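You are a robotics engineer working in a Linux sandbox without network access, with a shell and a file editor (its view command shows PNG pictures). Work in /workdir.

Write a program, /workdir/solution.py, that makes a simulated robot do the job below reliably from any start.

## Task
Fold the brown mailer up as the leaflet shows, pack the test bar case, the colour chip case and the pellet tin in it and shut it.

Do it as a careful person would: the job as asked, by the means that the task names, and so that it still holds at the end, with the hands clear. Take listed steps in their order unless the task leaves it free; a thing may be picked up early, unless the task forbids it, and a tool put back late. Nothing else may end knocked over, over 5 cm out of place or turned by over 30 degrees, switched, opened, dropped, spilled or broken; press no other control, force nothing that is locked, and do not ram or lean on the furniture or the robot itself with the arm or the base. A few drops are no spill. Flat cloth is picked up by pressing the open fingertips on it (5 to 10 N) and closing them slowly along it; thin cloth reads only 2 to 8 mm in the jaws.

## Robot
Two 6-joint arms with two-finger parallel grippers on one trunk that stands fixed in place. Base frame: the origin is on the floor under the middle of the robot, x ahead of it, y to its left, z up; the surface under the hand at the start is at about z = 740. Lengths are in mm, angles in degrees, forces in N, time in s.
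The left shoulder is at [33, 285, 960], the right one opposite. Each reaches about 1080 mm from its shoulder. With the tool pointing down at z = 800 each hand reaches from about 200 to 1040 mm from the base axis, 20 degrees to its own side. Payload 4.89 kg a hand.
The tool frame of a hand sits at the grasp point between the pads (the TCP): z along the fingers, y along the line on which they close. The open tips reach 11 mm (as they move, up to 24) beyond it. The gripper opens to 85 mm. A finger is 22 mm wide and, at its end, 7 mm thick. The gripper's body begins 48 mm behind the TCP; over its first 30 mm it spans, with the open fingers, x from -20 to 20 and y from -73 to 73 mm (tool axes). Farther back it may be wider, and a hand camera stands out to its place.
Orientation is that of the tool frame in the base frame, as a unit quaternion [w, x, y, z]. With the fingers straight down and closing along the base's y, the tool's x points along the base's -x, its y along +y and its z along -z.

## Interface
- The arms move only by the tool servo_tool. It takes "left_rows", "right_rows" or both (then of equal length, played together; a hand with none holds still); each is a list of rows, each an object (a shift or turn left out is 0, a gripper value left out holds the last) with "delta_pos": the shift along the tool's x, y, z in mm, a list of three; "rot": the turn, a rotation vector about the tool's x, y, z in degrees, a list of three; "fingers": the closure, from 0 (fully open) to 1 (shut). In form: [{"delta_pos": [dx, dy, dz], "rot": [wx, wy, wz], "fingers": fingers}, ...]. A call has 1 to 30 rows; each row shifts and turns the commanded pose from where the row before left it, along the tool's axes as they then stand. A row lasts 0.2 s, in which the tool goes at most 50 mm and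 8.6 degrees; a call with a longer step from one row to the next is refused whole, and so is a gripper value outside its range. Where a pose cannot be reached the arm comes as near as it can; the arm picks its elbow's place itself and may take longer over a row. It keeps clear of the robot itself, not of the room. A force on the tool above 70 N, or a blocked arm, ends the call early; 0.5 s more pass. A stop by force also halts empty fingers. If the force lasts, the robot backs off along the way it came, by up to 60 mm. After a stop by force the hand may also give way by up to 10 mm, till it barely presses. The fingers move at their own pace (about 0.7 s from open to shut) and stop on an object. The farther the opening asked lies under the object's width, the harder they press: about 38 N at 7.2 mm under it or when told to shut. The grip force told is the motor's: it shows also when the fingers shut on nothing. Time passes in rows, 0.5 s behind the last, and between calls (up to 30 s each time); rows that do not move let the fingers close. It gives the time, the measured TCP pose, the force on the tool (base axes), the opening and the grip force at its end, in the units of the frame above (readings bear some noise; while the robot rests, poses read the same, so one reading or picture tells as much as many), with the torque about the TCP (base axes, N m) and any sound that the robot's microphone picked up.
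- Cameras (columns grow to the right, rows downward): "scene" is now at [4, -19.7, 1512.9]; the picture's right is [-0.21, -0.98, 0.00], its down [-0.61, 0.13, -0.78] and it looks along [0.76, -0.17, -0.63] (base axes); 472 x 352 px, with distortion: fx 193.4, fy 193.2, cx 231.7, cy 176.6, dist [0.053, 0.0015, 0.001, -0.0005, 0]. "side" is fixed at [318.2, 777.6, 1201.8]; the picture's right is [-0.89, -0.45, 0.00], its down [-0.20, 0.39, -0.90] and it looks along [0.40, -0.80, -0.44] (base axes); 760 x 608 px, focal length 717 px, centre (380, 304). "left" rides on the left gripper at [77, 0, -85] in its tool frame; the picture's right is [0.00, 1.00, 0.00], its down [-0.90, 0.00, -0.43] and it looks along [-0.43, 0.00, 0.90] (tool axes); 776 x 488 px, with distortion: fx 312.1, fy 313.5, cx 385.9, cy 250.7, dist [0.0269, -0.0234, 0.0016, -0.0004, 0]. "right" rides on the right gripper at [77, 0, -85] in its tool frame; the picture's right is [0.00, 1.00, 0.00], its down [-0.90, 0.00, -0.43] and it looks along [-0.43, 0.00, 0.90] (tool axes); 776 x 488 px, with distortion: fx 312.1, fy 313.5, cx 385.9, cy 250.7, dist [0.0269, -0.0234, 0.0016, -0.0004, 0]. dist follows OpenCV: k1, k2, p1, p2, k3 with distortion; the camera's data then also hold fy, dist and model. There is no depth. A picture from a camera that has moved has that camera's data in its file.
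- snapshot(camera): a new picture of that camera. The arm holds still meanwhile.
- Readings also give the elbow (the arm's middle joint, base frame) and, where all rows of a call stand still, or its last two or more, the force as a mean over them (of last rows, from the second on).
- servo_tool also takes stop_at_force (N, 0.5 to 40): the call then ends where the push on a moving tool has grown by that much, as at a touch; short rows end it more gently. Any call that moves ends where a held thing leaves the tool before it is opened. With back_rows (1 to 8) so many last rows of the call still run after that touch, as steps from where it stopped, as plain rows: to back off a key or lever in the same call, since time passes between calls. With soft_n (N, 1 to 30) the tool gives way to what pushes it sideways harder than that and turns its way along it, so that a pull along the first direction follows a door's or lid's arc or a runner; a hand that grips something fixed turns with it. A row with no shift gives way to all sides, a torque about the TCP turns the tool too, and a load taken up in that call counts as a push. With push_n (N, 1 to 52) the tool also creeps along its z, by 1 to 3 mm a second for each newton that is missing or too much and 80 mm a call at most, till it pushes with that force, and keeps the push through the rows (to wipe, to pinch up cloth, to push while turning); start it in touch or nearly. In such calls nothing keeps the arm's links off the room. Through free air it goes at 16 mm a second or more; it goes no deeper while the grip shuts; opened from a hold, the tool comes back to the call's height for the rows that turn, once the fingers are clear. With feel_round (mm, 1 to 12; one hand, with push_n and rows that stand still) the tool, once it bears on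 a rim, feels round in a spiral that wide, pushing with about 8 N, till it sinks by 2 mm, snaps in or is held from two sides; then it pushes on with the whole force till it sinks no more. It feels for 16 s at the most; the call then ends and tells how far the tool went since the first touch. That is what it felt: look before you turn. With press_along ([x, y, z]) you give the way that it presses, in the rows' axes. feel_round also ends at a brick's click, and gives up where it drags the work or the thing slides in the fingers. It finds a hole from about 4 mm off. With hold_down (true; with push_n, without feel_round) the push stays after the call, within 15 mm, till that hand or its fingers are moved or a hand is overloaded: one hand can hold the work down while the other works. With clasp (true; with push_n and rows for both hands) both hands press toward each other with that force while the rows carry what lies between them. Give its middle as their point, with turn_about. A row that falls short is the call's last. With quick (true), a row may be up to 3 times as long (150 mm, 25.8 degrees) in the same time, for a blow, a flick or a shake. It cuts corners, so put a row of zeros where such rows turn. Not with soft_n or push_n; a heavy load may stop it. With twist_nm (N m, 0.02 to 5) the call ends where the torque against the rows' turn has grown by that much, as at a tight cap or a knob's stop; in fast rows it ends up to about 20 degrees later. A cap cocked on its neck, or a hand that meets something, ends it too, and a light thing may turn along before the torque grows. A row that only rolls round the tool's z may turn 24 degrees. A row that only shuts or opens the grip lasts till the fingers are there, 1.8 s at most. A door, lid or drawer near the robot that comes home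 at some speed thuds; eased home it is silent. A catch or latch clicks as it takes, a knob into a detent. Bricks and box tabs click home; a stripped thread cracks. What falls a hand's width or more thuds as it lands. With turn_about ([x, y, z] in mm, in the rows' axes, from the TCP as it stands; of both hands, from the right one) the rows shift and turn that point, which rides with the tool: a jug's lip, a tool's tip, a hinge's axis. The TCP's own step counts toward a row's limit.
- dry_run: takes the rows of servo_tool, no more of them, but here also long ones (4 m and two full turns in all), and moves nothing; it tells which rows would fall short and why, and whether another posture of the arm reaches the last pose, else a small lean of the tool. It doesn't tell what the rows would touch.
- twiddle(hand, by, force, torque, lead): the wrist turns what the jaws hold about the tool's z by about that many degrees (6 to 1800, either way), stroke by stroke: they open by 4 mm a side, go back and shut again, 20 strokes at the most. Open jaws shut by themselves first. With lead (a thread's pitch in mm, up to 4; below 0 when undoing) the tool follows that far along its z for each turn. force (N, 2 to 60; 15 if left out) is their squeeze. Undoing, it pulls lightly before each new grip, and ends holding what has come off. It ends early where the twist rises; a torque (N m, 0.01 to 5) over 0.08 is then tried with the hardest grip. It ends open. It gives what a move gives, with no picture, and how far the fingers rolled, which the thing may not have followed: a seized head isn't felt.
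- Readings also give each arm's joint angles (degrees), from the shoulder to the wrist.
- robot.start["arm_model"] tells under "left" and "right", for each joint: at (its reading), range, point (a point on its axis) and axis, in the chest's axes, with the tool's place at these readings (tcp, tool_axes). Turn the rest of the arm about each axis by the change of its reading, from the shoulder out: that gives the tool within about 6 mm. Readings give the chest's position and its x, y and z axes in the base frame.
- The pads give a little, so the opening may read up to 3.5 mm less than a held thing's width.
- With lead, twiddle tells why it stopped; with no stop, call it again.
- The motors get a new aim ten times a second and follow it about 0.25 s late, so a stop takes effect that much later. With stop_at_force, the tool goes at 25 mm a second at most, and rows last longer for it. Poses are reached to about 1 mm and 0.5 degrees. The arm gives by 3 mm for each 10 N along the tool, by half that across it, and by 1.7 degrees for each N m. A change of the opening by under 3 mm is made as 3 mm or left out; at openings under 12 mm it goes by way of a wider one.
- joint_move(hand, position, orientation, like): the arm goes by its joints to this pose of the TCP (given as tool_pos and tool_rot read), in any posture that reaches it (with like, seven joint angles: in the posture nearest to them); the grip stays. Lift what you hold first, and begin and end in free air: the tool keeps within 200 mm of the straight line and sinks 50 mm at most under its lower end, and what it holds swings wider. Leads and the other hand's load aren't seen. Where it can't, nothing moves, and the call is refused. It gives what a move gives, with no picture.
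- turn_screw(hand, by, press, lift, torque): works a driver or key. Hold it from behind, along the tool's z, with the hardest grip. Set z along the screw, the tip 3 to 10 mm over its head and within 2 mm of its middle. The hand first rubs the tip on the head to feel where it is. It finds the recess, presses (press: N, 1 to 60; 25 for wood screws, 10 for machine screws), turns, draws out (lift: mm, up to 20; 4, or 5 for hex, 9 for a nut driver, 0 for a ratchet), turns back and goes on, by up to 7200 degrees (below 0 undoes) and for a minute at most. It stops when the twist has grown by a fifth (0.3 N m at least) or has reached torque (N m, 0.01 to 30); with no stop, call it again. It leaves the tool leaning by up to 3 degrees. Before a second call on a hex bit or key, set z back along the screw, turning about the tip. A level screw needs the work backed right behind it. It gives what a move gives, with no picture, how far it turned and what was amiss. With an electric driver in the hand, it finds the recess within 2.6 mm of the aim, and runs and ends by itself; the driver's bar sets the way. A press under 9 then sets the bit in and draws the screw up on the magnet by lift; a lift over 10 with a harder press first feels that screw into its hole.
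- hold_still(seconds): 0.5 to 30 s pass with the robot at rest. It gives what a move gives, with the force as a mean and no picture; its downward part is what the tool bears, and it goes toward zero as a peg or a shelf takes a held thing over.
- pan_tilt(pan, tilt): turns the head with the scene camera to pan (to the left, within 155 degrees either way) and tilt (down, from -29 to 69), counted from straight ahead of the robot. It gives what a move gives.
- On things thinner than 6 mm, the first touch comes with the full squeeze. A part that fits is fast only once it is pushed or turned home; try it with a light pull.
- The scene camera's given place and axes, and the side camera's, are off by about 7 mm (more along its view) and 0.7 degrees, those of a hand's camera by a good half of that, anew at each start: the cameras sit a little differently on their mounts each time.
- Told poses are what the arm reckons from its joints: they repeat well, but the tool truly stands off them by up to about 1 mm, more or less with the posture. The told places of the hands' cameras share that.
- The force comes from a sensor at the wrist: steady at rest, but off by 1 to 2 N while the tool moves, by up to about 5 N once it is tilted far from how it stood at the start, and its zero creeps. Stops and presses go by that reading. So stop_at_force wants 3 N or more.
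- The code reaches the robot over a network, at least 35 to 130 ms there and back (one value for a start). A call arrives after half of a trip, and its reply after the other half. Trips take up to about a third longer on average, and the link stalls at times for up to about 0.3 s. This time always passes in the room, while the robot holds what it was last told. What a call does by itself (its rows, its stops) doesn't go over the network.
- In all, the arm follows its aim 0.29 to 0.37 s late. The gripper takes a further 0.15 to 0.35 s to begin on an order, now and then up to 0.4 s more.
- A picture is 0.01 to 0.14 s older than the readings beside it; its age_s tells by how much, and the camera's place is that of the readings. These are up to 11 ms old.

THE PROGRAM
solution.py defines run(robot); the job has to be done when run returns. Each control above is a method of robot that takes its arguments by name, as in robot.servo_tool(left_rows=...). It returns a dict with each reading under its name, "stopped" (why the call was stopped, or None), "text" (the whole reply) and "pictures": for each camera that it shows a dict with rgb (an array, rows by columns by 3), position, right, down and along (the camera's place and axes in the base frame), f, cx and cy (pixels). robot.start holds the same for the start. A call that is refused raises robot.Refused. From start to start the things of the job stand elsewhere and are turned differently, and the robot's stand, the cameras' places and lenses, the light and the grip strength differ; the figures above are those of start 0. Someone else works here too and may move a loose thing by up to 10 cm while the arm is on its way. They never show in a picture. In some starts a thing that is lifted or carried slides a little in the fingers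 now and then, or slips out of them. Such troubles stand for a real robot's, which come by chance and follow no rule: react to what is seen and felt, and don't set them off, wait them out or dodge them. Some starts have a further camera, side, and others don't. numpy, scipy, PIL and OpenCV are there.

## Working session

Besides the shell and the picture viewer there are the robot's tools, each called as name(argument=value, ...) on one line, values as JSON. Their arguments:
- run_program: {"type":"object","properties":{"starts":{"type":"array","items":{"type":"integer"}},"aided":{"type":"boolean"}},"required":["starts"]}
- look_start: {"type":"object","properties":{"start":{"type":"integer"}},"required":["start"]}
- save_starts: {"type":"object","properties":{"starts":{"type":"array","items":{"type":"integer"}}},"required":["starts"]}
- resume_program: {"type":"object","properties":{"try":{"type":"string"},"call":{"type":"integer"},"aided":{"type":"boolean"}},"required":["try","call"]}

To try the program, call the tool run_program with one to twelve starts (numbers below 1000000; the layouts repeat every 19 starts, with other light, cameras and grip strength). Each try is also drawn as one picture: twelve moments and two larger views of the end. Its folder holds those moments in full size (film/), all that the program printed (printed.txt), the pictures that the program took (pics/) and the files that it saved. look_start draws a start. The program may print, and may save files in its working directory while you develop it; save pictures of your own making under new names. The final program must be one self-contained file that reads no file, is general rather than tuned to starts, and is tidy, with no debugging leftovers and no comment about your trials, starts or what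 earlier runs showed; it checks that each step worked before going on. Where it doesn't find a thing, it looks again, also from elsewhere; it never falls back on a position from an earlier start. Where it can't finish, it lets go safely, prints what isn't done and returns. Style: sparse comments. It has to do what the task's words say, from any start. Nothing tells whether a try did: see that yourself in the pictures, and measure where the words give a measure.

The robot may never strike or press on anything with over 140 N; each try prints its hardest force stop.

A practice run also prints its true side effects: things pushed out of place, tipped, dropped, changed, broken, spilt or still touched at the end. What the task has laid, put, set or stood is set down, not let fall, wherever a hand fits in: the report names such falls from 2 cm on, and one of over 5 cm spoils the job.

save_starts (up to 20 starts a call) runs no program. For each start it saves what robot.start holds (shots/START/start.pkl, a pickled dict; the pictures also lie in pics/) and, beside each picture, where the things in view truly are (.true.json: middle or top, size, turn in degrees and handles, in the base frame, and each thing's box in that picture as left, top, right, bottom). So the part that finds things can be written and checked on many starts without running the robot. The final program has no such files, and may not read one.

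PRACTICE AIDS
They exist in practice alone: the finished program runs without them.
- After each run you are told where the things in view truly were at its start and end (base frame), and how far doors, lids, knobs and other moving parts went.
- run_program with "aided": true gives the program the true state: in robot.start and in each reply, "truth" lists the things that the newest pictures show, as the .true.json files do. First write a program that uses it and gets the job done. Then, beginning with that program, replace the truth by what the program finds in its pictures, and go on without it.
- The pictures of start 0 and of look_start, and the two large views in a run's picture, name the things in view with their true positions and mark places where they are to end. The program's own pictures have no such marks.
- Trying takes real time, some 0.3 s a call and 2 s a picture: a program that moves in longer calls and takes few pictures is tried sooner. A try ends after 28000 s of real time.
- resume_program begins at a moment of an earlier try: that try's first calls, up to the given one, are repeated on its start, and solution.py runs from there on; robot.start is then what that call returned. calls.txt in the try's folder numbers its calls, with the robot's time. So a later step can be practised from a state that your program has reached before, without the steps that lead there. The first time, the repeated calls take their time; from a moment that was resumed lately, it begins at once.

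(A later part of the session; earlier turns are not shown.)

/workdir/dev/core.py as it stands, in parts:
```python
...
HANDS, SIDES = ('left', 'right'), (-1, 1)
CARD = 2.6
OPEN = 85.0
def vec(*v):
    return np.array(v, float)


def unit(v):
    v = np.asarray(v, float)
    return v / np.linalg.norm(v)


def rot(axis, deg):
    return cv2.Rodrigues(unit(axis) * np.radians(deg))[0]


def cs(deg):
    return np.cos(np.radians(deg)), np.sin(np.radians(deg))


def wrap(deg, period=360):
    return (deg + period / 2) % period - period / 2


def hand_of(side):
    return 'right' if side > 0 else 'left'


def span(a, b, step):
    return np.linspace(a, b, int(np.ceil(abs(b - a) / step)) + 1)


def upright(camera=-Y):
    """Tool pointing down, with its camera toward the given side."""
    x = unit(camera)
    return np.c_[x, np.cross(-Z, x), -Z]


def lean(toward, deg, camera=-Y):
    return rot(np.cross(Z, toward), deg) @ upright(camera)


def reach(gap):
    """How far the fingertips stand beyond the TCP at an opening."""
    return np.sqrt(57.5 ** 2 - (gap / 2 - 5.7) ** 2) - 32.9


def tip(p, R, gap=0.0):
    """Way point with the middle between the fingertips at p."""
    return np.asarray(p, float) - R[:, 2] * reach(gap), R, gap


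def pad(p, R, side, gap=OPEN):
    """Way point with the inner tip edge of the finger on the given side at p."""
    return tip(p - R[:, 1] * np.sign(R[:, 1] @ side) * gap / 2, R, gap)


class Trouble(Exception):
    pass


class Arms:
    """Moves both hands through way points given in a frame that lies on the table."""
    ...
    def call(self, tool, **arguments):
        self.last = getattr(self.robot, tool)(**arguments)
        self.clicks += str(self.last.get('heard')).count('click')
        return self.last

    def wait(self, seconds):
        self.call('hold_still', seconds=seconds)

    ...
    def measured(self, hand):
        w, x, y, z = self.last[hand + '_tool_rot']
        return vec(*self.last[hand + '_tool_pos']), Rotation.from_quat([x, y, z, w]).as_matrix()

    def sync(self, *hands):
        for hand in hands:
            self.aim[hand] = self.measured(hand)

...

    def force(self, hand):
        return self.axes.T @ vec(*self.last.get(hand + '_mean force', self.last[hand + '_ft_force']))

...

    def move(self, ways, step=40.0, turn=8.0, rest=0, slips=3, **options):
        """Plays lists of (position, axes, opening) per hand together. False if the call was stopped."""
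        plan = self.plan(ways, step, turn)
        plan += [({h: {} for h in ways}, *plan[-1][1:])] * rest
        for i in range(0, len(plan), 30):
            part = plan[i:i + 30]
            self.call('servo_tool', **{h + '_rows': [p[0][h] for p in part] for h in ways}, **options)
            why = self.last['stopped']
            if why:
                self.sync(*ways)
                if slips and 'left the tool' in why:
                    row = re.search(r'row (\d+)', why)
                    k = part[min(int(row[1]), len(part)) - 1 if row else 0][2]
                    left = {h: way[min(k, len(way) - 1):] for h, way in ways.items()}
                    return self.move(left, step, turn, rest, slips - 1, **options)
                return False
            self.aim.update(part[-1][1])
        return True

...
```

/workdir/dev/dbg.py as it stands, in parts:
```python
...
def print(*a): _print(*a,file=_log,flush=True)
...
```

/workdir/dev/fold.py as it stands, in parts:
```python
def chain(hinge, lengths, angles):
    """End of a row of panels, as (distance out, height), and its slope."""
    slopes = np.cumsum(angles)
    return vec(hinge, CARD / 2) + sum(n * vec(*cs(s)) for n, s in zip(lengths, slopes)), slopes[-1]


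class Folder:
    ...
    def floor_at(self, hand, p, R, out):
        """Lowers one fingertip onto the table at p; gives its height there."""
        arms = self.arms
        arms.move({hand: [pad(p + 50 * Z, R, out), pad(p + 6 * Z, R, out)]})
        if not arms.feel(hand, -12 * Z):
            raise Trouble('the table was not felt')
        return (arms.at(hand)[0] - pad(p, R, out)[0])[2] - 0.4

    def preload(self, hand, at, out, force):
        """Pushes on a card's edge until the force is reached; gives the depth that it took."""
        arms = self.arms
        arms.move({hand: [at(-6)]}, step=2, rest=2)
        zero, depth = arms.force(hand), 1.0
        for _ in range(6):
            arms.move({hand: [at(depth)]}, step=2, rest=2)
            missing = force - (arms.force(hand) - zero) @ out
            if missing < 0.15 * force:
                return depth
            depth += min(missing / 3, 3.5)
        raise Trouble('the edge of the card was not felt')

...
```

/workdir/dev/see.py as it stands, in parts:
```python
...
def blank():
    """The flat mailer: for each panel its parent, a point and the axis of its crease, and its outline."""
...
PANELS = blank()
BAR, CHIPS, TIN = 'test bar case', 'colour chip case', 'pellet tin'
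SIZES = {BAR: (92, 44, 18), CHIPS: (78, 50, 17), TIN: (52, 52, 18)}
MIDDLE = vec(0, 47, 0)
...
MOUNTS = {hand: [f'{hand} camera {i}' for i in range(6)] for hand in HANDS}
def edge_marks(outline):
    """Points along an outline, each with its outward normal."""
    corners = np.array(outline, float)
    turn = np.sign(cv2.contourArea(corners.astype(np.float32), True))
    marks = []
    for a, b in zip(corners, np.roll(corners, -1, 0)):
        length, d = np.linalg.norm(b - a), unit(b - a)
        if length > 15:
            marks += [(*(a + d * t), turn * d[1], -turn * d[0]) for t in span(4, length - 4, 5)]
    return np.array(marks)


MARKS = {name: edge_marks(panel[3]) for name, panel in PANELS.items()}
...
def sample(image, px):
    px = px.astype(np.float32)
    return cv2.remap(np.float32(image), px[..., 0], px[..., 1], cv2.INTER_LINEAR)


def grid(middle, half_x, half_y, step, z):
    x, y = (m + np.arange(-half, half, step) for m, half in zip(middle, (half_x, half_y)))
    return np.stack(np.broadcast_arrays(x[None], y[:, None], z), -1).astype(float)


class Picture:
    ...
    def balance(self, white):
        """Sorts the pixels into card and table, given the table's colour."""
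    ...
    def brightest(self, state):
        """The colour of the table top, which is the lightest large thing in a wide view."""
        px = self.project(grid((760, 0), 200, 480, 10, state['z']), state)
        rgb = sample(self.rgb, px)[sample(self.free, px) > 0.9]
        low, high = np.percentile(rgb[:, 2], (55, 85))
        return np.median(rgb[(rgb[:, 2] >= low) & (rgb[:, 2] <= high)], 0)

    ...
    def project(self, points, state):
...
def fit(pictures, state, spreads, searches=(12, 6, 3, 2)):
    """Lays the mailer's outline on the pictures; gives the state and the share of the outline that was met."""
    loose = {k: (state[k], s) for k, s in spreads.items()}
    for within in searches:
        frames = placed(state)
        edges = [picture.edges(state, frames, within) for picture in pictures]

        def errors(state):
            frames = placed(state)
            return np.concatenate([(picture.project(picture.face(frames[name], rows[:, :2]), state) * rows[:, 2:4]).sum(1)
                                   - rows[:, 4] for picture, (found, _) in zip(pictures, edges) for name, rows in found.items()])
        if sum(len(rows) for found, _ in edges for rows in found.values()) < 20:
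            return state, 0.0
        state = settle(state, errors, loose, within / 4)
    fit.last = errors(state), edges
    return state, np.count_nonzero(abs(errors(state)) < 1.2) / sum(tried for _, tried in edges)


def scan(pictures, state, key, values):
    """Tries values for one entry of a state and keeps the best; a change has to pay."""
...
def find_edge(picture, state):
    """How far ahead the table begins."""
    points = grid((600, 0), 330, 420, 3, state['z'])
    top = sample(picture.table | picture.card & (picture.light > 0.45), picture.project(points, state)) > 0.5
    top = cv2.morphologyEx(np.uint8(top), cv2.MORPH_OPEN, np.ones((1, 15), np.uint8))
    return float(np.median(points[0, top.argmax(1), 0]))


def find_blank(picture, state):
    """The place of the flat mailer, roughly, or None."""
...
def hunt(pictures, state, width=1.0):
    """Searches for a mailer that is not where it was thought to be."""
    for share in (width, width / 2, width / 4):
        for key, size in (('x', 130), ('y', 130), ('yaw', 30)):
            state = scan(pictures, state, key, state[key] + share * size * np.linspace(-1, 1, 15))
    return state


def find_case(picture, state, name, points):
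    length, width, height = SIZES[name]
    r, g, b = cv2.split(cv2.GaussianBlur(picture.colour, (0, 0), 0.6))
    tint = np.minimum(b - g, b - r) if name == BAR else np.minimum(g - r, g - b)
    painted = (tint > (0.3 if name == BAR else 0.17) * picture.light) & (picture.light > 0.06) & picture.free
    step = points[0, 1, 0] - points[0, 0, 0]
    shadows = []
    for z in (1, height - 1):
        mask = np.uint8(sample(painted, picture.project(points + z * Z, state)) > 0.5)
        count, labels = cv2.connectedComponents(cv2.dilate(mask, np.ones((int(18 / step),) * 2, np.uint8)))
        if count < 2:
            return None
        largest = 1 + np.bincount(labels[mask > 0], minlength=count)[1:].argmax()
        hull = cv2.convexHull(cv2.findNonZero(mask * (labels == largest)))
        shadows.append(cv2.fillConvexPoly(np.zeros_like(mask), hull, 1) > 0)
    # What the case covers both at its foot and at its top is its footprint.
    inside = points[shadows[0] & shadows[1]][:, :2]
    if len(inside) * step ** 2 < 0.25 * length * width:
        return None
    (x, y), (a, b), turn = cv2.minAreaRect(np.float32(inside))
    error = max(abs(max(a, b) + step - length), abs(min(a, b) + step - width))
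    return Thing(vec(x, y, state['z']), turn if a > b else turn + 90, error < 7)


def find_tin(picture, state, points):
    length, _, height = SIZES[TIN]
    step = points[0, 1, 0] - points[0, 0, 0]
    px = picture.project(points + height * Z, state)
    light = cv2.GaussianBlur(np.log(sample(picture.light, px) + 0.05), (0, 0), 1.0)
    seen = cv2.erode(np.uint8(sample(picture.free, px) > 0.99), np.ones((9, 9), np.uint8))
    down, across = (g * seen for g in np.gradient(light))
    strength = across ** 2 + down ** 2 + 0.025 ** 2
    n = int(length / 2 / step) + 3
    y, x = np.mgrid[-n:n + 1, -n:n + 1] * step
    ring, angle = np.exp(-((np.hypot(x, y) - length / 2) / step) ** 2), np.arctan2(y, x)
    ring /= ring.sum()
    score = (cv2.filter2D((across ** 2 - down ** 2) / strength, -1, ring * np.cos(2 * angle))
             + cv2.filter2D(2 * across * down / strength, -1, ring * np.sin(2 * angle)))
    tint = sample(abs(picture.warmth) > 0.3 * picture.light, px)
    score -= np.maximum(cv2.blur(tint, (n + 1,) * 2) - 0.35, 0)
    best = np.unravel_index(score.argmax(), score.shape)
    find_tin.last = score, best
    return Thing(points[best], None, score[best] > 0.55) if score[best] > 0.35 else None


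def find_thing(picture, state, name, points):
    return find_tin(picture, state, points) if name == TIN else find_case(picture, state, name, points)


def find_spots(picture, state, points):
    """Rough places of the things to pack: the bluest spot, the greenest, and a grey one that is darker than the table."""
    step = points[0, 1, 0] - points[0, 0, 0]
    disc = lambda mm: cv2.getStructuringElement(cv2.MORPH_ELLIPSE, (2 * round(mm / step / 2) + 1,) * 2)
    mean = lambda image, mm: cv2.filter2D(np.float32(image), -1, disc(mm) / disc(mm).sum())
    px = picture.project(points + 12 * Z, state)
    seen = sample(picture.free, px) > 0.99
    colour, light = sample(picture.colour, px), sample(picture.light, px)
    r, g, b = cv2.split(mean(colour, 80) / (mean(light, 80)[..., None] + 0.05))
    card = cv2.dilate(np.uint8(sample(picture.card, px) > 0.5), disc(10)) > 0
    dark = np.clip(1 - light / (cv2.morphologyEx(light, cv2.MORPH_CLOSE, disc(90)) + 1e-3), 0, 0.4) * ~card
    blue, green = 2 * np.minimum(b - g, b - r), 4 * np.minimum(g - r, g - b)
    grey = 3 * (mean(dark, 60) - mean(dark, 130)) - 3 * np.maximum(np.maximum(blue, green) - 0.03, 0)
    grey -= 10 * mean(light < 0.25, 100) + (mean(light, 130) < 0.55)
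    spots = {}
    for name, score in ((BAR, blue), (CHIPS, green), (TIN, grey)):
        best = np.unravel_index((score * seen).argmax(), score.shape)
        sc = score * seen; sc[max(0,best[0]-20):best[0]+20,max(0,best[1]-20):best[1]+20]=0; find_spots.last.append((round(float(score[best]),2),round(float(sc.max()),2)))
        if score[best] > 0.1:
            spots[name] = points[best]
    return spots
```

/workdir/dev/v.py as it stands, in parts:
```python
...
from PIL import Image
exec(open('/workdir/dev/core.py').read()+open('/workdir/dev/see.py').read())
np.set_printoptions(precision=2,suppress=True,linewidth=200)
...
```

```bash
cd /workdir && cp -r dev dev_old && python3 - <<'E'
c=open('dev/core.py').read()
a=c.index("    def move(self"); 
c=c[:a]+'''    def move(self, ways, step=40.0, turn=8.0, rest=0, laden=False, **options):
        """Plays lists of (position, axes, opening) per hand together; tells whether a touch ended it."""
        for _ in range(8):
            plan = self.plan(ways, step, turn)
            plan += [({h: {} for h in ways}, *plan[-1][1:])] * rest
            for i in range(0, len(plan), 30):
                part = plan[i:i + 30]
                why = self.call('servo_tool', **{h + '_rows': [p[0][h] for p in part] for h in ways}, **options)['stopped']
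                if why:
                    break
                self.aim.update(part[-1][1])
            else:
                if any(np.linalg.norm(self.aim[h][0] - self.measured(h)[0]) > 30 for h in ways):
                    self.sync(*ways)
                    raise Trouble('a pose was out of reach')
                return False
            self.sync(*ways)
            if 'as was asked' in why:
                return True
            if laden or 'left the tool' not in why:
                raise Trouble(why)
            # Card that touches both fingers counts as held, and its leaving them is no mishap.
            row = re.search(r'row (\\d+)', why)
            k = part[min(int(row[1]), len(part)) - 1 if row else 0][2]
            ways = {h: way[min(k, len(way) - 1):] for h, way in ways.items()}
        raise Trouble('the move was stopped again and again')

    def shift(self, hand, by, gap=None, **options):
        p, R = self.at(hand)
        return self.move({hand: [(p + by, R, gap)]}, **options)

    def feel(self, hand, by, force=3, step=1.0, **options):
        """Moves until the hand touches something; tells whether it did."""
        return self.shift(hand, by, step=step, stop_at_force=force, **options)

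    def press(self, hand, force, drag=(0, 0, 0)):
        """Bears down and keeps doing so; drag leans the fingertip against a push to come."""
        R = self.aim[hand][1]
        rows = [{}] * 6 + [{'delta_pos': (R.T @ self.axes @ vec(*drag) / 2).tolist()}] * 2 + [{}] * 2
        for _ in range(4):
            self.call('servo_tool', **{hand + '_rows': rows}, push_n=force, hold_down=True,
                      press_along=(R.T @ -Z).tolist())
            self.sync(hand)
            if not self.last['stopped'] and self.force(hand)[2] > 0.7 * force:
                return
        raise Trouble('the hand could not bear down')
'''
c=c.replace('''    def force(self, hand):''','''    def fingertip(self, hand):
        p, R = self.local(self.measured(hand))
        return p + R[:, 2] * reach(self.gap(hand))

    def force(self, hand):''')
c=c.replace('''class Trouble''','''def watch(eye, target, camera=-Y):
    """Way point from which the hand's camera, standing at eye, sees the target clear of the fingers."""
    back = unit(np.subtract(eye, target))
    R = lean(back * (1, 1, 0), np.degrees(np.arccos(back[2])), camera) @ rot(Y, 12)
    return eye - R @ (77, 0, -85), R, OPEN


class Trouble''')
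open('dev/core.py','w').write(c)

s=open('dev/see.py').read()
s=s.replace("        length, d = np.linalg.norm(b - a), unit(b - a)\n        if length > 15:\n","        length, d = np.linalg.norm(b - a), unit(b - a)\n        if length > 15:\n")
s=s.replace("cv2.filter2D(np.float32(image), -1, disc(mm) / disc(mm).sum())","cv2.filter2D(np.float32(image), -1, disc(mm) / disc(mm).sum(), borderType=cv2.BORDER_REPLICATE)")
s=s.replace("        sc = score * seen; sc[max(0,best[0]-20):best[0]+20,max(0,best[1]-20):best[1]+20]=0; find_spots.last.append((round(float(score[best]),2),round(float(sc.max()),2)))\n","")
s=s.replace("    find_tin.last = score, best\n","").replace("    fit.last = errors(state), edges\n","")
s=s.replace(" & (picture.light > 0.06) & picture.free"," & (picture.light > 0.1)")
s=s.replace("seen = cv2.erode(np.uint8(sample(picture.free, px) > 0.99), np.ones((9, 9), np.uint8))","seen = cv2.erode(np.uint8(sample(picture.light, px) > 0.01), np.ones((9, 9), np.uint8))")
s+='''

class Eyes:
    """Knows where the mailer is, how far each crease is bent and how the hands' cameras truly sit."""

    def __init__(self, robot):
        self.robot, self.whites = robot, {}
        self.state = dict.fromkeys([*PANELS, *MOUNTS['left'], *MOUNTS['right'], 'x', 'y', 'yaw'], 0.0)
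        self.state['z'] = 740.0

    def take(self, camera):
        picture = Picture(camera, self.robot.snapshot(camera=camera)['pictures'][camera])
        if camera not in self.whites:
            self.whites[camera] = picture.brightest(self.state)
        picture.balance(self.whites[camera])
        return picture

    def calibrate(self, pictures):
        spreads = {'x': 20, 'y': 20, 'yaw': 10}
        state, _ = fit(pictures, hunt(pictures[:2], self.state), spreads, (16, 8))
        for keys in MOUNTS.values():
            spreads.update(zip(keys, (3, 3, 7, 0.4, 0.4, 0.4)))
        state, share = fit(pictures, state, spreads, (12, 6, 3, 2, 2))
        if share < 0.65:
            raise Trouble('the mailer was not made out')
        self.state = state

    def track(self, pictures, expected):
        """Measures the mailer anew; expected holds a guess for each crease that has been worked since."""
        guess = {**self.state, **expected}
        spreads = {'x': 5, 'y': 5, 'yaw': 3, **{k: 6 for k in PANELS if k in expected or abs(guess[k]) > 3}}

        def refine(state):
            for key in expected:
                state = scan(pictures, state, key, state[key] + np.arange(-130, 61, 5))
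            return fit(pictures, state, spreads)
        state, share = refine(guess)
        if share < 0.6:
            state, share = max((state, share), refine(hunt(pictures, guess)), key=lambda result: result[1])
        self.share = share
        if share < 0.4:
            raise Trouble('the mailer was not made out')
        self.state = state
'''
open('dev/see.py','w').write(s)
E
cat > dev/job.py <<'E'


SHOULDERS = {-1: vec(33, 285), 1: vec(33, -285)}
# Places on small panels, where a fingertip has the best hold for sliding the blank.
PRESS_SPOTS = [(name, vec(side * u, v, 0)) for side in SIDES for name, u, v in (
    ('base', 200, 0), ('front', 120, -87), ('back', 120, 87), ('back', 113, 186), ('back', 50, 258), ('front', 55, -90))]


def chain(hinge, lengths, angles):
    """End of a row of panels, as (distance out, height), and its slope."""
    slopes = np.cumsum(angles)
    return vec(hinge, CARD / 2) + sum(n * vec(*cs(s)) for n, s in zip(lengths, slopes)), slopes[-1]


def home(side):
    return tip((side * 270, -50, 210), upright(), 40)


def ears(end):
    return [f'{hand} {end} ear' for hand in HANDS]


class Bench:
    """Looking, holding the mailer down and retrying. Places are (right, toward the lid, up) from the mailer's floor."""

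    def __init__(self, robot):
        self.arms, self.eyes = Arms(robot), Eyes(robot)
        self.holder, self.way_out = None, []
        self.edge, self.places = None, {}

    @property
    def state(self):
        return self.eyes.state

    def middle(self):
        return vec(self.state['x'], self.state['y'], self.state['z']) + rot(Z, self.state['yaw']) @ MIDDLE

    def set_frame(self):
        x, y, z, yaw = (self.state[k] for k in ('x', 'y', 'z', 'yaw'))
        if abs(wrap(yaw + 90)) > 12:
            (x, y, _), yaw = self.middle() - MIDDLE[1] * X, -90
        self.arms.set_frame((min(x, 715) if x > 730 else x, y, z), yaw)

    def local(self, place):
        return self.arms.axes.T @ (place - self.arms.origin)

    def go(self, side, *way, **options):
        return self.arms.move({hand_of(side): list(way)}, **options)

    def free_sides(self):
        return [side for side in SIDES if not self.holder or side != self.holder[0]]

    def go_home(self, *sides):
        self.arms.move({hand_of(side): [home(side)] for side in sides}, rest=1)
        self.arms.sync(*map(hand_of, sides))

    def views(self, out=230, camera=0):
        ways = {}
        for side in self.free_sides():
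            way = ways[hand_of(side)] = [watch(vec(side * out, -20, 360), (0, 40, 30), unit((side * camera, -0.2, 0)))]
            if self.arms.at(hand_of(side))[0][2] < 200:
                way.insert(0, home(side))
        self.arms.move(ways, rest=2)
        self.arms.sync(*ways)
        return [self.eyes.take(hand) for hand in ways]

    def look(self, expected={}):
        self.eyes.track(self.views(), expected)
        self.set_frame()

    def overview(self):
        """A picture from the head, with both hands out of its way."""
        self.let_go()
        R = self.arms.axes.T @ upright(-X)
        self.arms.move({hand_of(side): [home(side)] * bool(self.edge) + [(self.local(vec(450, -side * 410, 1110)), R, OPEN)]
                        for side in SIDES}, rest=1)
        return self.eyes.take('scene')

    def hold(self, side, spot, R, force, gap=0, drag=(0, 0, 0)):
        """Pins the mailer down with one hand, then looks at it with the other."""
        arms, hand = self.arms, hand_of(side)
        if self.holder == (side, spot) and arms.force(hand)[2] > force / 2:
            return
        self.let_go()
        u, v, z = spot
        self.way_out = [tip((u + side * 12, v, 125), R, gap), tip((side * 215, v - 20, 175), R, gap)]
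        self.go(side, home(side), *reversed(self.way_out), tip((u, v, 85), R, gap))
        self.holder = side, spot
        touched = arms.feel(hand, (z - 73) * Z, 6, 5) if z < 20 else False
        if touched or not arms.feel(hand, -30 * Z, 4, 2) or abs(arms.fingertip(hand)[2] - z) > 9:
            raise Trouble('the holding hand did not meet the card where it should')
        arms.press(hand, force, drag)
        self.look()

    def let_go(self):
        if self.holder:
            side, hand = self.holder[0], hand_of(self.holder[0])
            self.holder = None
            self.arms.shift(hand, (115 - self.arms.fingertip(hand)[2]) * Z, step=20, rest=2)
            self.arms.sync(hand)
            self.go(side, *self.way_out, home(side))

    def withdraw(self):
        """Takes the hands out from wherever they are."""
        arms = self.arms
        for side in self.free_sides():
            hand = hand_of(side)
            arms.sync(hand)
            if arms.fingertip(hand)[2] < 190:
                arms.shift(hand, -70 * arms.at(hand)[1][:, 2], step=10, rest=2)
                arms.sync(hand)
                arms.shift(hand, max(0, 250 - arms.fingertip(hand)[2]) * Z, step=20)
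            self.go_home(side)
        self.let_go()

    def achieve(self, what, act, *arguments, tries=4):
        """Repeats a step, which tells whether it worked, until it has."""
        for attempt in range(tries):
            try:
                if attempt and self.edge:
                    self.withdraw()
                    self.look({k: self.state[k] for k in self.worked})
                if act(*arguments, attempt):
                    return
                print(f'{what}: not yet done')
            except Trouble as trouble:
                print(f'{what}: {trouble}')
        raise Trouble(f'could not {what}')


class Handling(Bench):
    """Finds the things on the table, makes room and lays the blank straight."""

    def survey(self, attempt):
        arms, state = self.arms, self.state
        arms.call('pan_tilt', pan=(0, 10, -10, 0)[attempt], tilt=45)
        picture = self.overview()
        rough = find_blank(picture, state)
        if not rough:
            raise Trouble('the mailer was not seen')
        self.eyes.state = rough
        self.set_frame()
        self.go_home(*SIDES)
        p, R = self.local(self.middle()), lean(-Y, 10)
        self.go(1, tip(p + 150 * Z, R), tip(p + 25 * Z, R))
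        if not arms.feel('right', -50 * Z):
            raise Trouble('the table was not felt')
        rough['z'] += arms.fingertip('right')[2] - CARD - 2
        arms.shift('right', 150 * Z)
        self.set_frame()
        self.eyes.calibrate(self.views() + self.views(240, 1) + self.views(140, -1))
        self.set_frame()
        seen, _ = fit([picture], rough, {'x': 20, 'y': 20, 'yaw': 10}, (4, 2))
        self.bias = np.clip(vec(self.state['x'] - seen['x'], self.state['y'] - seen['y'], 0), -25, 25)
        self.edge = find_edge(picture, self.state) + self.bias[0]
        self.table_view = picture
        self.note_spots(picture)
        self.views()
        return True

    def note_spots(self, picture):
        spots = find_spots(picture, self.state, grid((self.edge + 240, 0), 225, 590, 4, self.state['z']))
        self.places.update({name: place + self.bias * (picture.camera == 'scene') for name, place in spots.items()})

    def side_for(self, place):
        return 1 if self.local(place)[0] > 0 else -1

    def close_look(self, name, side, place, size):
        picture = self.eyes.take(hand_of(side))
        return find_thing(picture, self.state, name, grid(place, size, size, 0.8, self.state['z']))

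    def guesses(self, name):
        if name in self.places:
            yield self.places[name]
        self.note_spots(self.overview())
        if name in self.places:
            yield self.places[name]
        yield self.middle()
        for y in (-330, 330, -520, 520):
            for ahead in (130, 340):
                yield vec(self.edge + ahead, y, self.state['z'])

    def seek(self, name):
        """Looks for a thing where it was last seen, then elsewhere; leaves a hand above it."""
        for place in self.guesses(name):
            for _ in range(3):
                side, target = self.side_for(place), self.local(place)
                if side * self.arms.at(hand_of(-side))[0][0] > -200:
                    self.go_home(-side)
                eye = self.local(vec(min(place[0] - 20, 730), place[1], place[2] + 345))
                self.go(side, watch(eye, target), rest=2)
                thing = self.close_look(name, side, place, 180)
                if not thing:
                    break
                near, place = np.linalg.norm(thing.place - place) < 60, thing.place
                if near and (thing.sure or name != TIN):
                    self.places[name] = place
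                    return thing
        raise Trouble(f'the {name} was not found')

    def inside(self, place):
        u, v, _ = self.local(place)
        return abs(u) < 90 and abs(v) < 56

    def pick(self, name, thing):
        """Grips a thing across its width; gives the side of the hand that has it."""
        arms, width = self.arms, SIZES[name][1]
        side = self.side_for(thing.place)
        hand, gap = hand_of(side), width + (12 if self.inside(thing.place) else 26)

        def above(thing, height):
            camera = rot(Z, -side * 45) @ -Y if self.inside(thing.place) else -Y
            if thing.yaw is not None:
                camera = arms.axes.T @ vec(*cs(thing.yaw), 0)
                camera *= -1 if camera[1] > 0 else 1
            back = vec(*SHOULDERS[side] - thing.place[:2], 0)
            tilt = np.clip((np.linalg.norm(back) - 845) / 5, 0, 20)
            return tip(self.local(thing.place) + (height + tilt / 3) * Z, lean(arms.axes.T @ back, tilt, camera), gap)
        self.go(side, above(thing, 260), above(thing, 85), rest=2)
        again = self.close_look(name, side, thing.place, 120)
        if not again or np.linalg.norm(again.place - thing.place) > 10:
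            raise Trouble(f'the {name} has been moved')
        self.go(side, above(thing, 75 if self.inside(thing.place) else 30))
        if self.go(side, above(thing, 8 if self.inside(thing.place) else 5), step=4, stop_at_force=6):
            raise Trouble(f'a finger met something beside the {name}')
        rise = reach(width) - reach(gap)
        arms.shift(hand, -rise * arms.at(hand)[1][:, 2], width - 8, rest=5)
        if abs(arms.gap(hand) - width + 1) > 4.5:
            arms.shift(hand, rise * Z, OPEN if not self.inside(thing.place) else gap, rest=4)
            raise Trouble(f'the {name} was not gripped squarely')
        return side

    def carry(self, name, side, way):
        self.go(side, *way, step=20, laden=True)
        if self.arms.gap(hand_of(side)) < SIZES[name][1] - 6:
            raise Trouble(f'the {name} slipped out')

    def set_down(self, side, depth, spread):
        """Lowers what the hand holds until it stands, and lets go."""
        arms, hand = self.arms, hand_of(side)
        arms.feel(hand, -(depth + 6) * Z, 3, 2, laden=True)
        arms.shift(hand, 0 * Z, arms.gap(hand) + spread, rest=4)
        arms.shift(hand, 40 * Z, step=10)

    def route(self, x):
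        """Places and turns of the blank's middle on its way to lying straight with its floor at x."""
        start, yaw = self.middle(), self.state['yaw']
        goal = vec(x + MIDDLE[1], 0, start[2])
        steps = max(2, int(np.linalg.norm(goal - start) / 15))
        return ([(place, yaw) for place in np.linspace(start, goal, steps)]
                + [(goal, yaw + turn) for turn in span(0, wrap(-90 - yaw), 4)])

    def stations(self):
        """Where the floor has to lie to raise the front wall off the table, and where the lid is within reach."""
        far = max(545, self.edge + 147)
        return far, min(far, 630)

    def room(self, place):
        """How far a place is from all that the blank will cover."""
        far, near = self.stations()
        poses = self.route(far) + [(vec(near + MIDDLE[1], 0, place[2]), -90)]
        outline = np.concatenate([marks[:, :2] for marks in MARKS.values()]) - MIDDLE[:2]
        return min(np.linalg.norm(outline - ((place - middle) @ rot(Z, yaw))[:2], axis=1).min() for middle, yaw in poses)

    def in_the_way(self, name, place, margin):
        stretch = np.linalg.norm(place[:2] - SHOULDERS[self.side_for(place)])
        return self.room(place) < np.hypot(*SIZES[name][:2]) / 2 + margin or stretch > 920 - margin

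    def parking(self, name, place):
        side, view = self.side_for(place), self.table_view
        spots = grid((self.edge + 210, -side * 400), 131, 121, 20, place[2]).reshape(-1, 3)
        for spot in sorted(spots, key=lambda spot: np.linalg.norm(spot - place)):
            patch = grid(spot - self.bias, 70, 70, 10, spot[2])
            empty = (sample(view.table, view.project(patch, self.state)) > 0.5) | (np.linalg.norm(patch - place, axis=-1) < 70)
            apart = all(np.linalg.norm(spot - other) > 140 for key, other in self.places.items() if key != name)
            if apart and empty.mean() > 0.9 and not self.in_the_way(name, spot, 90):
                return spot
        raise Trouble(f'no free place for the {name}')

    def put_aside(self, name, attempt):
        thing = self.seek(name)
        if self.in_the_way(name, thing.place, 75):
            shift = self.local(self.parking(name, thing.place)) - self.local(thing.place)
            side = self.pick(name, thing)
            p, R = self.arms.at(hand_of(side))
            self.carry(name, side, [(p + 24 * Z, R, None), (p + shift + 24 * Z, R, None), (p + shift + 8 * Z, R, None)])
            self.set_down(side, 8, 16)
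            self.arms.shift(hand_of(side), 150 * Z)
            self.places[name] = thing.place + self.arms.axes @ shift
            thing = self.seek(name)
        return not self.in_the_way(name, thing.place, 75)

    def slide(self, x):
        """Slides the blank along its route as far as one hold of two fingertips allows."""
        route = self.route(x)
        spots = [spot for name, spot in PRESS_SPOTS if abs(self.state[name]) < 5]
        tracks = [np.array([middle + rot(Z, yaw) @ (spot - MIDDLE) for middle, yaw in route]) for spot in spots]

        def merit(pair):
            good = pair[0][:, 1] - pair[1][:, 1] > 190
            for side, track in zip(SIDES, pair):
                good &= (track[:, 0] > max(self.edge + 30, 410)) & (np.linalg.norm(track[:, :2] - SHOULDERS[side], axis=1) < 855)
            apart = np.linalg.norm(pair[0][0] - pair[1][0])
            return int(np.cumprod(good).sum()) * (apart > 290), apart
        pair = max(((a, b) for a in tracks for b in tracks), key=merit)
        count = merit(pair)[0]
        if count < 2:
            raise Trouble('no hold for sliding the mailer')

        def ways(steps, height):
            return {hand_of(side): [tip(self.local(track[i]) + height * Z, lean(side * X, 8)) for i in steps]
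                    for side, track in zip(SIDES, pair)}
        self.arms.move(ways([0], 160))
        self.arms.move(ways([0], 14))
        self.arms.move(ways([0], -6), step=4, rest=1)
        self.arms.move(ways(range(count), -6), step=16, rest=1)
        self.arms.move(ways([count - 1], 14), step=5)
        self.arms.move(ways([count - 1], 220))
        middle, self.state['yaw'] = route[count - 1]
        self.state['x'], self.state['y'], _ = middle - rot(Z, self.state['yaw']) @ MIDDLE
        self.set_frame()
        self.look()

    def lay_straight(self, x, attempt):
        self.let_go()
        self.look()
        for _ in range(6):
            if abs(self.state['x'] - x) < 7 and abs(self.state['y']) < 25 and abs(wrap(self.state['yaw'] + 90)) < 3:
                return True
            self.slide(x)


class Folding(Handling):
    """The steps of the leaflet. Card springs back, so each crease is bent well past its angle and held there."""

    worked = ()

    def floor_at(self, side, p, R, out):
        """Lowers one fingertip onto the table at p; gives its height there."""
        hand = hand_of(side)
        self.go(side, pad(p + 50 * Z, R, out), pad(p + 6 * Z, R, out))
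        if not self.arms.feel(hand, -12 * Z):
            raise Trouble('the table was not felt')
        height = (self.arms.at(hand)[0] - pad(p, R, out)[0])[2] - 0.4
        if height > 3.5:
            raise Trouble('the finger came down on something')
        return height

    def preload(self, side, at, out, force):
        """Pushes on the card's edge until friction will lift it; gives the depth that it took."""
        hand = hand_of(side)
        self.go(side, at(-6), step=2, rest=2)
        zero, depth = self.arms.force(hand), 1.0
        for _ in range(6):
            self.go(side, at(depth), step=2, rest=2)
            missing = force - (self.arms.force(hand) - zero) @ out
            if missing < 0.15 * force:
                return depth
            depth += min(missing / 3, 3.5)
        raise Trouble('the edge of the card was not felt')

    def get_under(self, side, *way):
        if self.go(side, *way, step=4, stop_at_force=7):
            raise Trouble('the finger did not get under the card')

    def front_wall(self, attempt):
        self.worked = ['front', *ears('front')]
        self.hold(-1, (15, 34, CARD), lean(-X, 33, -X), 50, drag=-3 * Y)
        R, z0 = lean(-Y, 6, X), 0

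        def at(depth, angle=0, u=25, behind=0):
            c, s = cs(angle)
            return pad(vec(u, -56.5 - (63 - depth) * c - behind * s, z0 + (63 - depth) * s - behind * c), R, -Y)
        self.go(1, home(1), pad(vec(200, -128, 150), R, -Y))
        if self.state['front'] < 15:
            z0 = self.floor_at(1, vec(25, -128, 0), R, -Y)
            depth = self.preload(1, at, -Y, 15 + 2 * attempt)
            self.go(1, *(at(depth, a) for a in span(2, 36, 2)), rest=4)
            self.go(1, *(at(depth * a / 36, a) for a in span(33, 18, 3)), at(-3, 16), at(-12, 16))
        else:
            self.go(1, at(-40, 30, 50))
        R = lean(-Y, 35, X)
        self.go(1, at(-12, 5, 50), step=10)
        self.get_under(1, at(9, 7, 50))
        self.go(1, *(at(11, a, 50, 2) for a in span(10, 163, 6)))
        self.arms.wait(8)
        self.go(1, *(at(11, a, 50, 2) for a in span(155, 75, 8)), at(-20, 75, 50, 2))
        self.look({'front': 90, **dict.fromkeys(ears('front'), -30)})
        return self.state['front'] > 80

    def back_wall(self, attempt):
        self.worked = ['back', 'lid', *ears('back')]
        self.hold(-1, (-178, 0, CARD), lean(-X, 30, -X), 50, OPEN)

        def lid_end(angle, bend):
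            bend *= min(1, angle / 15)
            return chain(56.5, (63.1, 109.4, 21), (angle, bend, bend * 0.15))

        def edge(depth, angle=0):
            (v, z), slope = lid_end(angle, 11)
            return pad(vec(82.4 - depth, v, z - CARD / 2 + z0), rot(X, slope / 2) @ lean(X, 6), X)

        def under(angle, u=64):
            (v, z), slope = lid_end(angle, 8)
            c, s = cs(slope)
            behind = 1.3 + 11 * s
            return pad(vec(u, v + behind * s, z - behind * c - 12 * np.clip((130 - slope) / 40, 0, 1)), lean(X, 55), X)

        def wall(angle):
            c, s = cs(angle)
            normal, late = vec(0, s, -c), np.clip((angle - 95) / 45, 0, 1)
            R = lean(vec(*cs(35 + 20 * late), 0), 65 - 32 * late, vec(*cs(20 * late - 55), 0))
            off = 1.3 + abs(normal @ R) @ (11, 5, 0)
            return tip(vec(72 - 10 * late, 56.5 + 50 * c, 1.3 + 50 * s) + normal * off, R)
        self.go(1, home(1))
        R = lean(X, 55)
        if self.state['back'] < 9:
            z0 = self.floor_at(1, vec(90, 250, 0), lean(X, 6), X)
            depth = self.preload(1, edge, X, 4.5 + attempt)
            self.go(1, *(edge(depth + a / 14, a) for a in span(1, 31, 2)), step=10, rest=4)
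            self.go(1, *(edge(depth + 1, a) for a in span(28, 16, 3)), edge(-2, 14), edge(-14, 14), step=10)
            self.go(1, pad(vec(100, 246, 40), R, X), step=15)
        else:
            self.go(1, pad(vec(230, 246, 100), R, X), pad(vec(170, 246, 14), R, X))
        self.go(1, pad(vec(90, 246, 12), R, X), step=15)
        self.get_under(1, pad(vec(64, 246, 12), R, X))
        self.go(1, *(under(a) for a in span(10, 134, 5)), step=20, rest=10)
        self.go(1, *(under(a) for a in span(128, 58, 7)), under(58, 170))
        p, R, _ = wall(50)
        self.go(1, *((p + d, R, 0) for d in ((170, 40, 90), (110, 30, 10), (30, 20, 0))))
        self.go(1, *(wall(a) for a in [*span(55, 150, 6), *span(152, 161, 2)]), step=20)
        self.arms.wait(9)
        self.go(1, *(wall(a) for a in span(150, 70, 8)), (p + (110, 0, 20), R, 0), (p + (200, 0, 100), R, 0))
        self.look({'back': 87, 'lid': 0, **dict.fromkeys(ears('back'), -30)})
        return self.state['back'] > 78

    def hold_floor(self, side):
        self.hold(side, (side * 45, -5, CARD), lean(side * X, 8, side * X if self.state[hand_of(side) + ' wall'] < 20 or self.state[hand_of(side) + ' inner'] > 70 else -Y), 40)

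    def fold_ears(self, side, attempt):
        names = [f'{hand_of(side)} {end} ear' for end in ('front', 'back')]
        self.worked = names
        self.hold_floor(-side)
        R = lean(side * X, 50)

        def at(end, angle, out=0, up=0):
            c, s = cs(angle)
            off = 1.3 + 4.5 * abs(s) + 10 * abs(c)
            return tip((side * (95 + 37 * c + off * s + out), end * (58 - 37 * s + off * c), 15 + up), R)
        self.go(side, home(side))
        for end, name in zip((-1, 1), names):
            if self.state[name] < 70:
                self.go(side, *(tip((side * u, end * v, z), R) for u, v, z in ((205, 135, 80), (128, 135, 15), (128, 80, 15))),
                        *(at(end, a) for a in span(0, 149, 10)))
                self.arms.wait(6)
                self.go(side, *(at(end, a) for a in span(135, 85, 12)), at(end, 85, 40, 20), at(end, 85, 110, 70))
        self.look(dict.fromkeys(names, 87))
        return min(self.state[name] for name in names) > 65

    def side_panels(self, side):
        return [f'{hand_of(side)} {name}' for name in ('wall', 'top', 'inner')]

    def side_wall(self, side, attempt):
        self.worked = names = self.side_panels(side)
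        self.hold_floor(-side)
        out, R = side * X, lean(side * X, 40)

        def edge(depth, slope=0):
            (r, z), _ = chain(161.3, (6.9, 61.8 - depth), (slope / 2, slope / 2))
            R = lean(out, 4 + max(slope - 12, 0) / 2) @ upright().T @ rot(out, np.clip(2.5 * (slope - 2), 0, 22)) @ upright()
            return pad(vec(side * r, 0, z - CARD / 2 + z0), R, out)

        def under(angle, length=46):
            p, slope = chain(98.3, (63, 6.9, length), (angle, min(8, angle), min(15 + angle, 32)))
            c, s = cs(slope)
            return pad(vec(side * (p[0] + 2 * s), 0, p[1] - 2 * c), R, out)
        self.go(side, home(side))
        if sum(self.state[name] for name in names) < 15:
            z0 = self.floor_at(side, vec(side * 238, 0, 0), lean(out, 4), out)
            depth = self.preload(side, edge, out, 8 + attempt)
            self.go(side, *(edge(depth, slope) for slope in span(2, 55, 3)), rest=3)
            p, lifted, gap = edge(depth, 55)
            self.go(side, (p + 25 * out, lifted, gap), (p + 70 * out + 10 * Z, lifted, gap), step=10)
        self.go(side, pad(vec(side * 255, 0, 40), R, out), pad(vec(side * 240, 0, 7), R, out))
        self.get_under(side, pad(vec(side * 221, 0, 7), R, out), under(1))
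        self.go(side, *(under(a) for a in span(4, 92, 7)), step=20, rest=10)
        self.go(side, *(under(a) for a in span(85, 25, 8)), under(20, 100))
        self.look(dict(zip(names, (48, 4, 26))))
        return self.state[names[0]] > 30

    def inner_wall(self, side, attempt):
        self.worked = names = self.side_panels(side)
        self.hold_floor(-side)
        arms, hand, out = self.arms, hand_of(side), side * X

        def at(p, tilt, gap):
            return pad(vec(side * p[0], 0, p[1]), lean(out, tilt), -out, gap)

        def rising(angle, length):
            p, slope = chain(98.3, (63, 6.9, length), (angle, 4, 28))
            c, s = cs(slope)
            return at(p + 9 * vec(s, -c), np.interp(angle, (25, 90), (50, 28)), 20)

        def rolling(slope):
            top = np.clip(slope - 35, 0, 92)
            p, _ = chain(98.3, (63, 6.9, np.interp(slope, (118, 150), (10, 46))), (90, top, slope - top))
            p = p + (1.3 + 7 * np.clip((65 - slope) / 50, 0, 1)) * vec(*cs(slope))
            tilt = min(25, (180 - slope) * 0.45)
            return at(p, tilt, max((101 - p[0]) / cs(tilt)[0], np.interp(slope, (140, 160), (30, 0))))
        arms.clicks = 0
        self.go(side, home(side))
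        if not self.rolled(names):
            self.go(side, rising(20, 110), rising(20, 70), rising(25, 40))
            self.go(side, *(rising(a, np.interp(a, (25, 80), (40, 10))) for a in span(30, 90, 7)), step=15, rest=2)
            self.go(side, *(rolling(slope) for slope in span(40, 150, 6)), step=5, rest=2)
            # The tabs drag on the floor from here on, so the finger slides up the wall as it pushes.
            self.go(side, *(at((u, z), tilt, 101 - u) for u, z, tilt in (
                (73, 22, 9), (77, 23, 6), (81, 24.5, 4), (85, 26, 2), (88, 27, 1), (90, 28, 0))), step=1.5, rest=2)
            p, R, _ = at((90.1, 28), 0, 11)
            self.go(side, (p, R, 7), rest=4)
            self.go(side, (p - 8 * Z, R, 7), step=2, rest=4)
            self.go(side, (p - 8 * Z, R, 34), rest=3)
            arms.shift(hand, 85 * Z)
        for v, z in ((0, 53), (-28, 51), (28, 51)):
            if v == 0 or arms.clicks < 2:
                self.go(side, *(tip((side * 94.5, v, height), upright()) for height in (110, 76)))
                self.go(side, tip((side * 94.5, v, z), upright()), step=3, rest=4)
                arms.shift(hand, 55 * Z)
        self.go(side, tip((side * 150, -20, 150), upright()))
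        self.look(dict.fromkeys(names, 90))
        return self.rolled(names)

    def rolled(self, names):
        return self.state[names[0]] > 80 and sum(self.state[name] for name in names) > 245

    def stowed(self, name, thing):
        """Whether a thing lies clear of the wings and the tuck, and a case at its own end."""
        length, width, _ = SIZES[name]
        u, v, _ = self.local(thing.place)
        c, s = abs(vec(*cs(thing.yaw - self.state['yaw']))) if name != TIN else (0, 1)
        across, along = (length * c + width * s) / 2, (length * s + width * c) / 2
        at_its_end = {BAR: u + across < -31, CHIPS: u - across > 25, TIN: True}[name]
        return thing.sure and at_its_end and abs(u) + across < 84 and -53 < v - along and v + along < 58

    def pack(self, name, attempt):
        self.worked = ()
        self.let_go()
        if not attempt:
            self.look()
        arms, width, end = self.arms, SIZES[name][1], {BAR: -1, CHIPS: 1, TIN: 0}[name]
        thing = self.seek(name)
        if self.stowed(name, thing):
            return True
        floor = 0 if self.inside(thing.place) else CARD
        side = self.pick(name, thing)
        hand = hand_of(side)
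        p, held = arms.at(hand)
        R = upright(-Y if end else rot(Z, -side * 45) @ -Y)
        goal = vec(end * 20 if end else -3, 3 if end else 0, p[2] + floor)
        if floor:
            beside = vec(side * 200, -10, p[2])
            self.carry(name, side, [(p + 24 * Z, held, None), (beside + 24 * Z, R, None), (beside + 85 * Z, R, None)])
        else:
            self.carry(name, side, [(p + 26 * Z, held, None)])
        self.carry(name, side, [(goal + (82 if floor else 26) * Z, R, None)])
        self.places[name] = arms.origin + arms.axes @ (goal * (1, 1, 0))
        if not self.go(side, (goal + 8 * Z, R, None), step=5, stop_at_force=5, laden=True):
            self.set_down(side, 8, 8 if end else 7)
        else:
            self.set_down(side, 0, 8)
        if end:
            start, stop = end * (-width / 2), end * (79 - width - 12.5)
            self.go(side, tip((start, 3, 42), R), rest=3)
            self.go(side, tip((start, 3, 8), R), tip((stop, 3, 8), R), step=8, rest=2)
            self.go(side, tip((stop - end * 15, 3, 10), R))
        arms.shift(hand, (255 - arms.fingertip(hand)[2]) * Z)
        return self.stowed(name, self.seek(name))

    def hold_wall(self, side):
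        self.hold(side, (side * 102, -15, 63), lean(side * X, 25, side * X), 40)

    def bend_tuck(self, attempt):
        self.worked = ['tuck', 'lid']
        self.hold_wall(-1)

        def at(roll, gap=17, u=62):
            R = lean(X, 72, -X) @ rot(Z, -roll)
            across = R[:, 1] * np.sign(R[:, 1] @ vec(0, *cs(roll)))
            edge = vec(u, 59.5 - 9 * max(0, -cs(roll)[0]), 162 + (u - 62) * 0.32)
            return tip(edge + 11 * R[:, 0] + across * (gap / 2 if gap < 20 else 0), R, gap)
        self.go(1, home(1), at(0, 70, 220), at(0, 70))
        self.go(1, at(0, 40), at(10), at(20), step=3, rest=3)
        self.go(1, *(at(a) for a in span(25, 98, 6)))
        self.arms.wait(6)
        self.go(1, *(at(a) for a in span(92, 60, 8)), at(60, 40), rest=3)
        self.go(1, at(60, 40, 220))
        self.look({'tuck': 52, 'lid': 0})
        return self.state['tuck'] > 35

    def bend_wing(self, side, attempt):
        name = hand_of(side) + ' wing'
        self.worked = [name]
        self.hold_wall(-side)
        R = lean(side * X, 65)

        def at(angle, out=0, up=0):
            c, s = cs(angle)
            off = 1.3 + 4.5 * abs(s) + 10 * abs(c)
            return tip((side * (87 + 35 * c + off * s + out), 60 - 35 * s + off * c, 104 + up), R)
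        self.go(side, home(side), at(-35, 90, 20), at(-35), *(at(a) for a in span(-20, 152, 10)))
        self.arms.wait(6)
        self.go(side, *(at(a) for a in span(140, 85, 12)), at(85, 110, 30))
        self.look({name: 89})
        return self.state[name] > 78

    def shut(self, attempt):
        self.worked = ['lid', 'tuck']
        self.hold_wall(-1)
        arms = self.arms

        def at(lid, tuck, away=0):
            (c, s), (ct, st) = cs(lid), cs(lid + tuck)
            off = 1.3 + away + 6 * np.clip((110 - lid - tuck) / 50, 0, 1)
            p = vec(0, 57 - 109.4 * s - 39 * st + off * ct, 64.4 + 109.4 * c + 39 * ct + off * st)
            return pad(p, lean(-Y, 25, X), -Y, 50)
        lid, tuck = self.state['lid'], self.state['tuck']
        p, R, gap = at(lid, tuck, 25)
        self.go(1, home(1), (p + (200, -30, 30), R, gap), (p + 30 * Z, R, gap), (p, R, gap))
        way = [(0, 55), (10, 70), (20, 84), (30, 96), (38, 105), (44, 112), (50, 116), (55, 118), (60, 118), (64, 116)]
        self.go(1, at(lid, tuck), *(at(*w) for w in way if w[0] > lid), step=6, rest=2)
        zero = arms.force('right')[2]
        for v, z, tilt in ((-3, 84, 14), (-8, 76, 5), (-12, 68, 0), (-15, 59, -4)):
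            self.go(1, pad(vec(0, v, z), lean(-Y, tilt, X), Y, 50), step=3, turn=4, rest=2)
            if arms.force('right')[2] - zero > 11 and z > 60:
                raise Trouble('the lid met something')
        arms.wait(10)
        arms.shift('right', 60 * Z, step=5)
        self.let_go()
        self.look({'lid': 90, 'tuck': 89})
        return self.state['lid'] > 85


def steps(job):
    yield 'find the mailer', job.survey
    for name in sorted(SIZES, key=lambda name: -abs(job.places.get(name, Z)[1])):
        yield f'make room beside the {name}', job.put_aside, name
    far, near = job.stations()
    yield 'lay the mailer straight', job.lay_straight, far
    yield 'raise the front wall', job.front_wall
    if near < far:
        yield 'draw the mailer nearer', job.lay_straight, near
    yield 'raise the back wall', job.back_wall
    for side in (1, -1):
        yield f'fold the {hand_of(side)} ears in', job.fold_ears, side
    for side in (-1, 1):
        yield f'raise the {hand_of(side)} wall', job.side_wall, side
    for side in (1, -1):
        yield f'lock the {hand_of(side)} inner wall', job.inner_wall, side
    for name in SIZES:
        yield f'pack the {name}', job.pack, name
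    yield 'bend the left wing', job.bend_wing, -1
    yield 'bend the tuck', job.bend_tuck
    yield 'bend the right wing', job.bend_wing, 1
    yield 'shut the lid', job.shut


def run(robot):
    job = Folding(robot)
    try:
        for step in steps(job):
            job.achieve(*step)
        print('The mailer is folded, packed and shut.')
    except (Trouble, robot.Refused) as trouble:
        print(f'Not done: {trouble}; the steps after it are left undone too.')
        job.withdraw()
E
```

```text
(no output)
```

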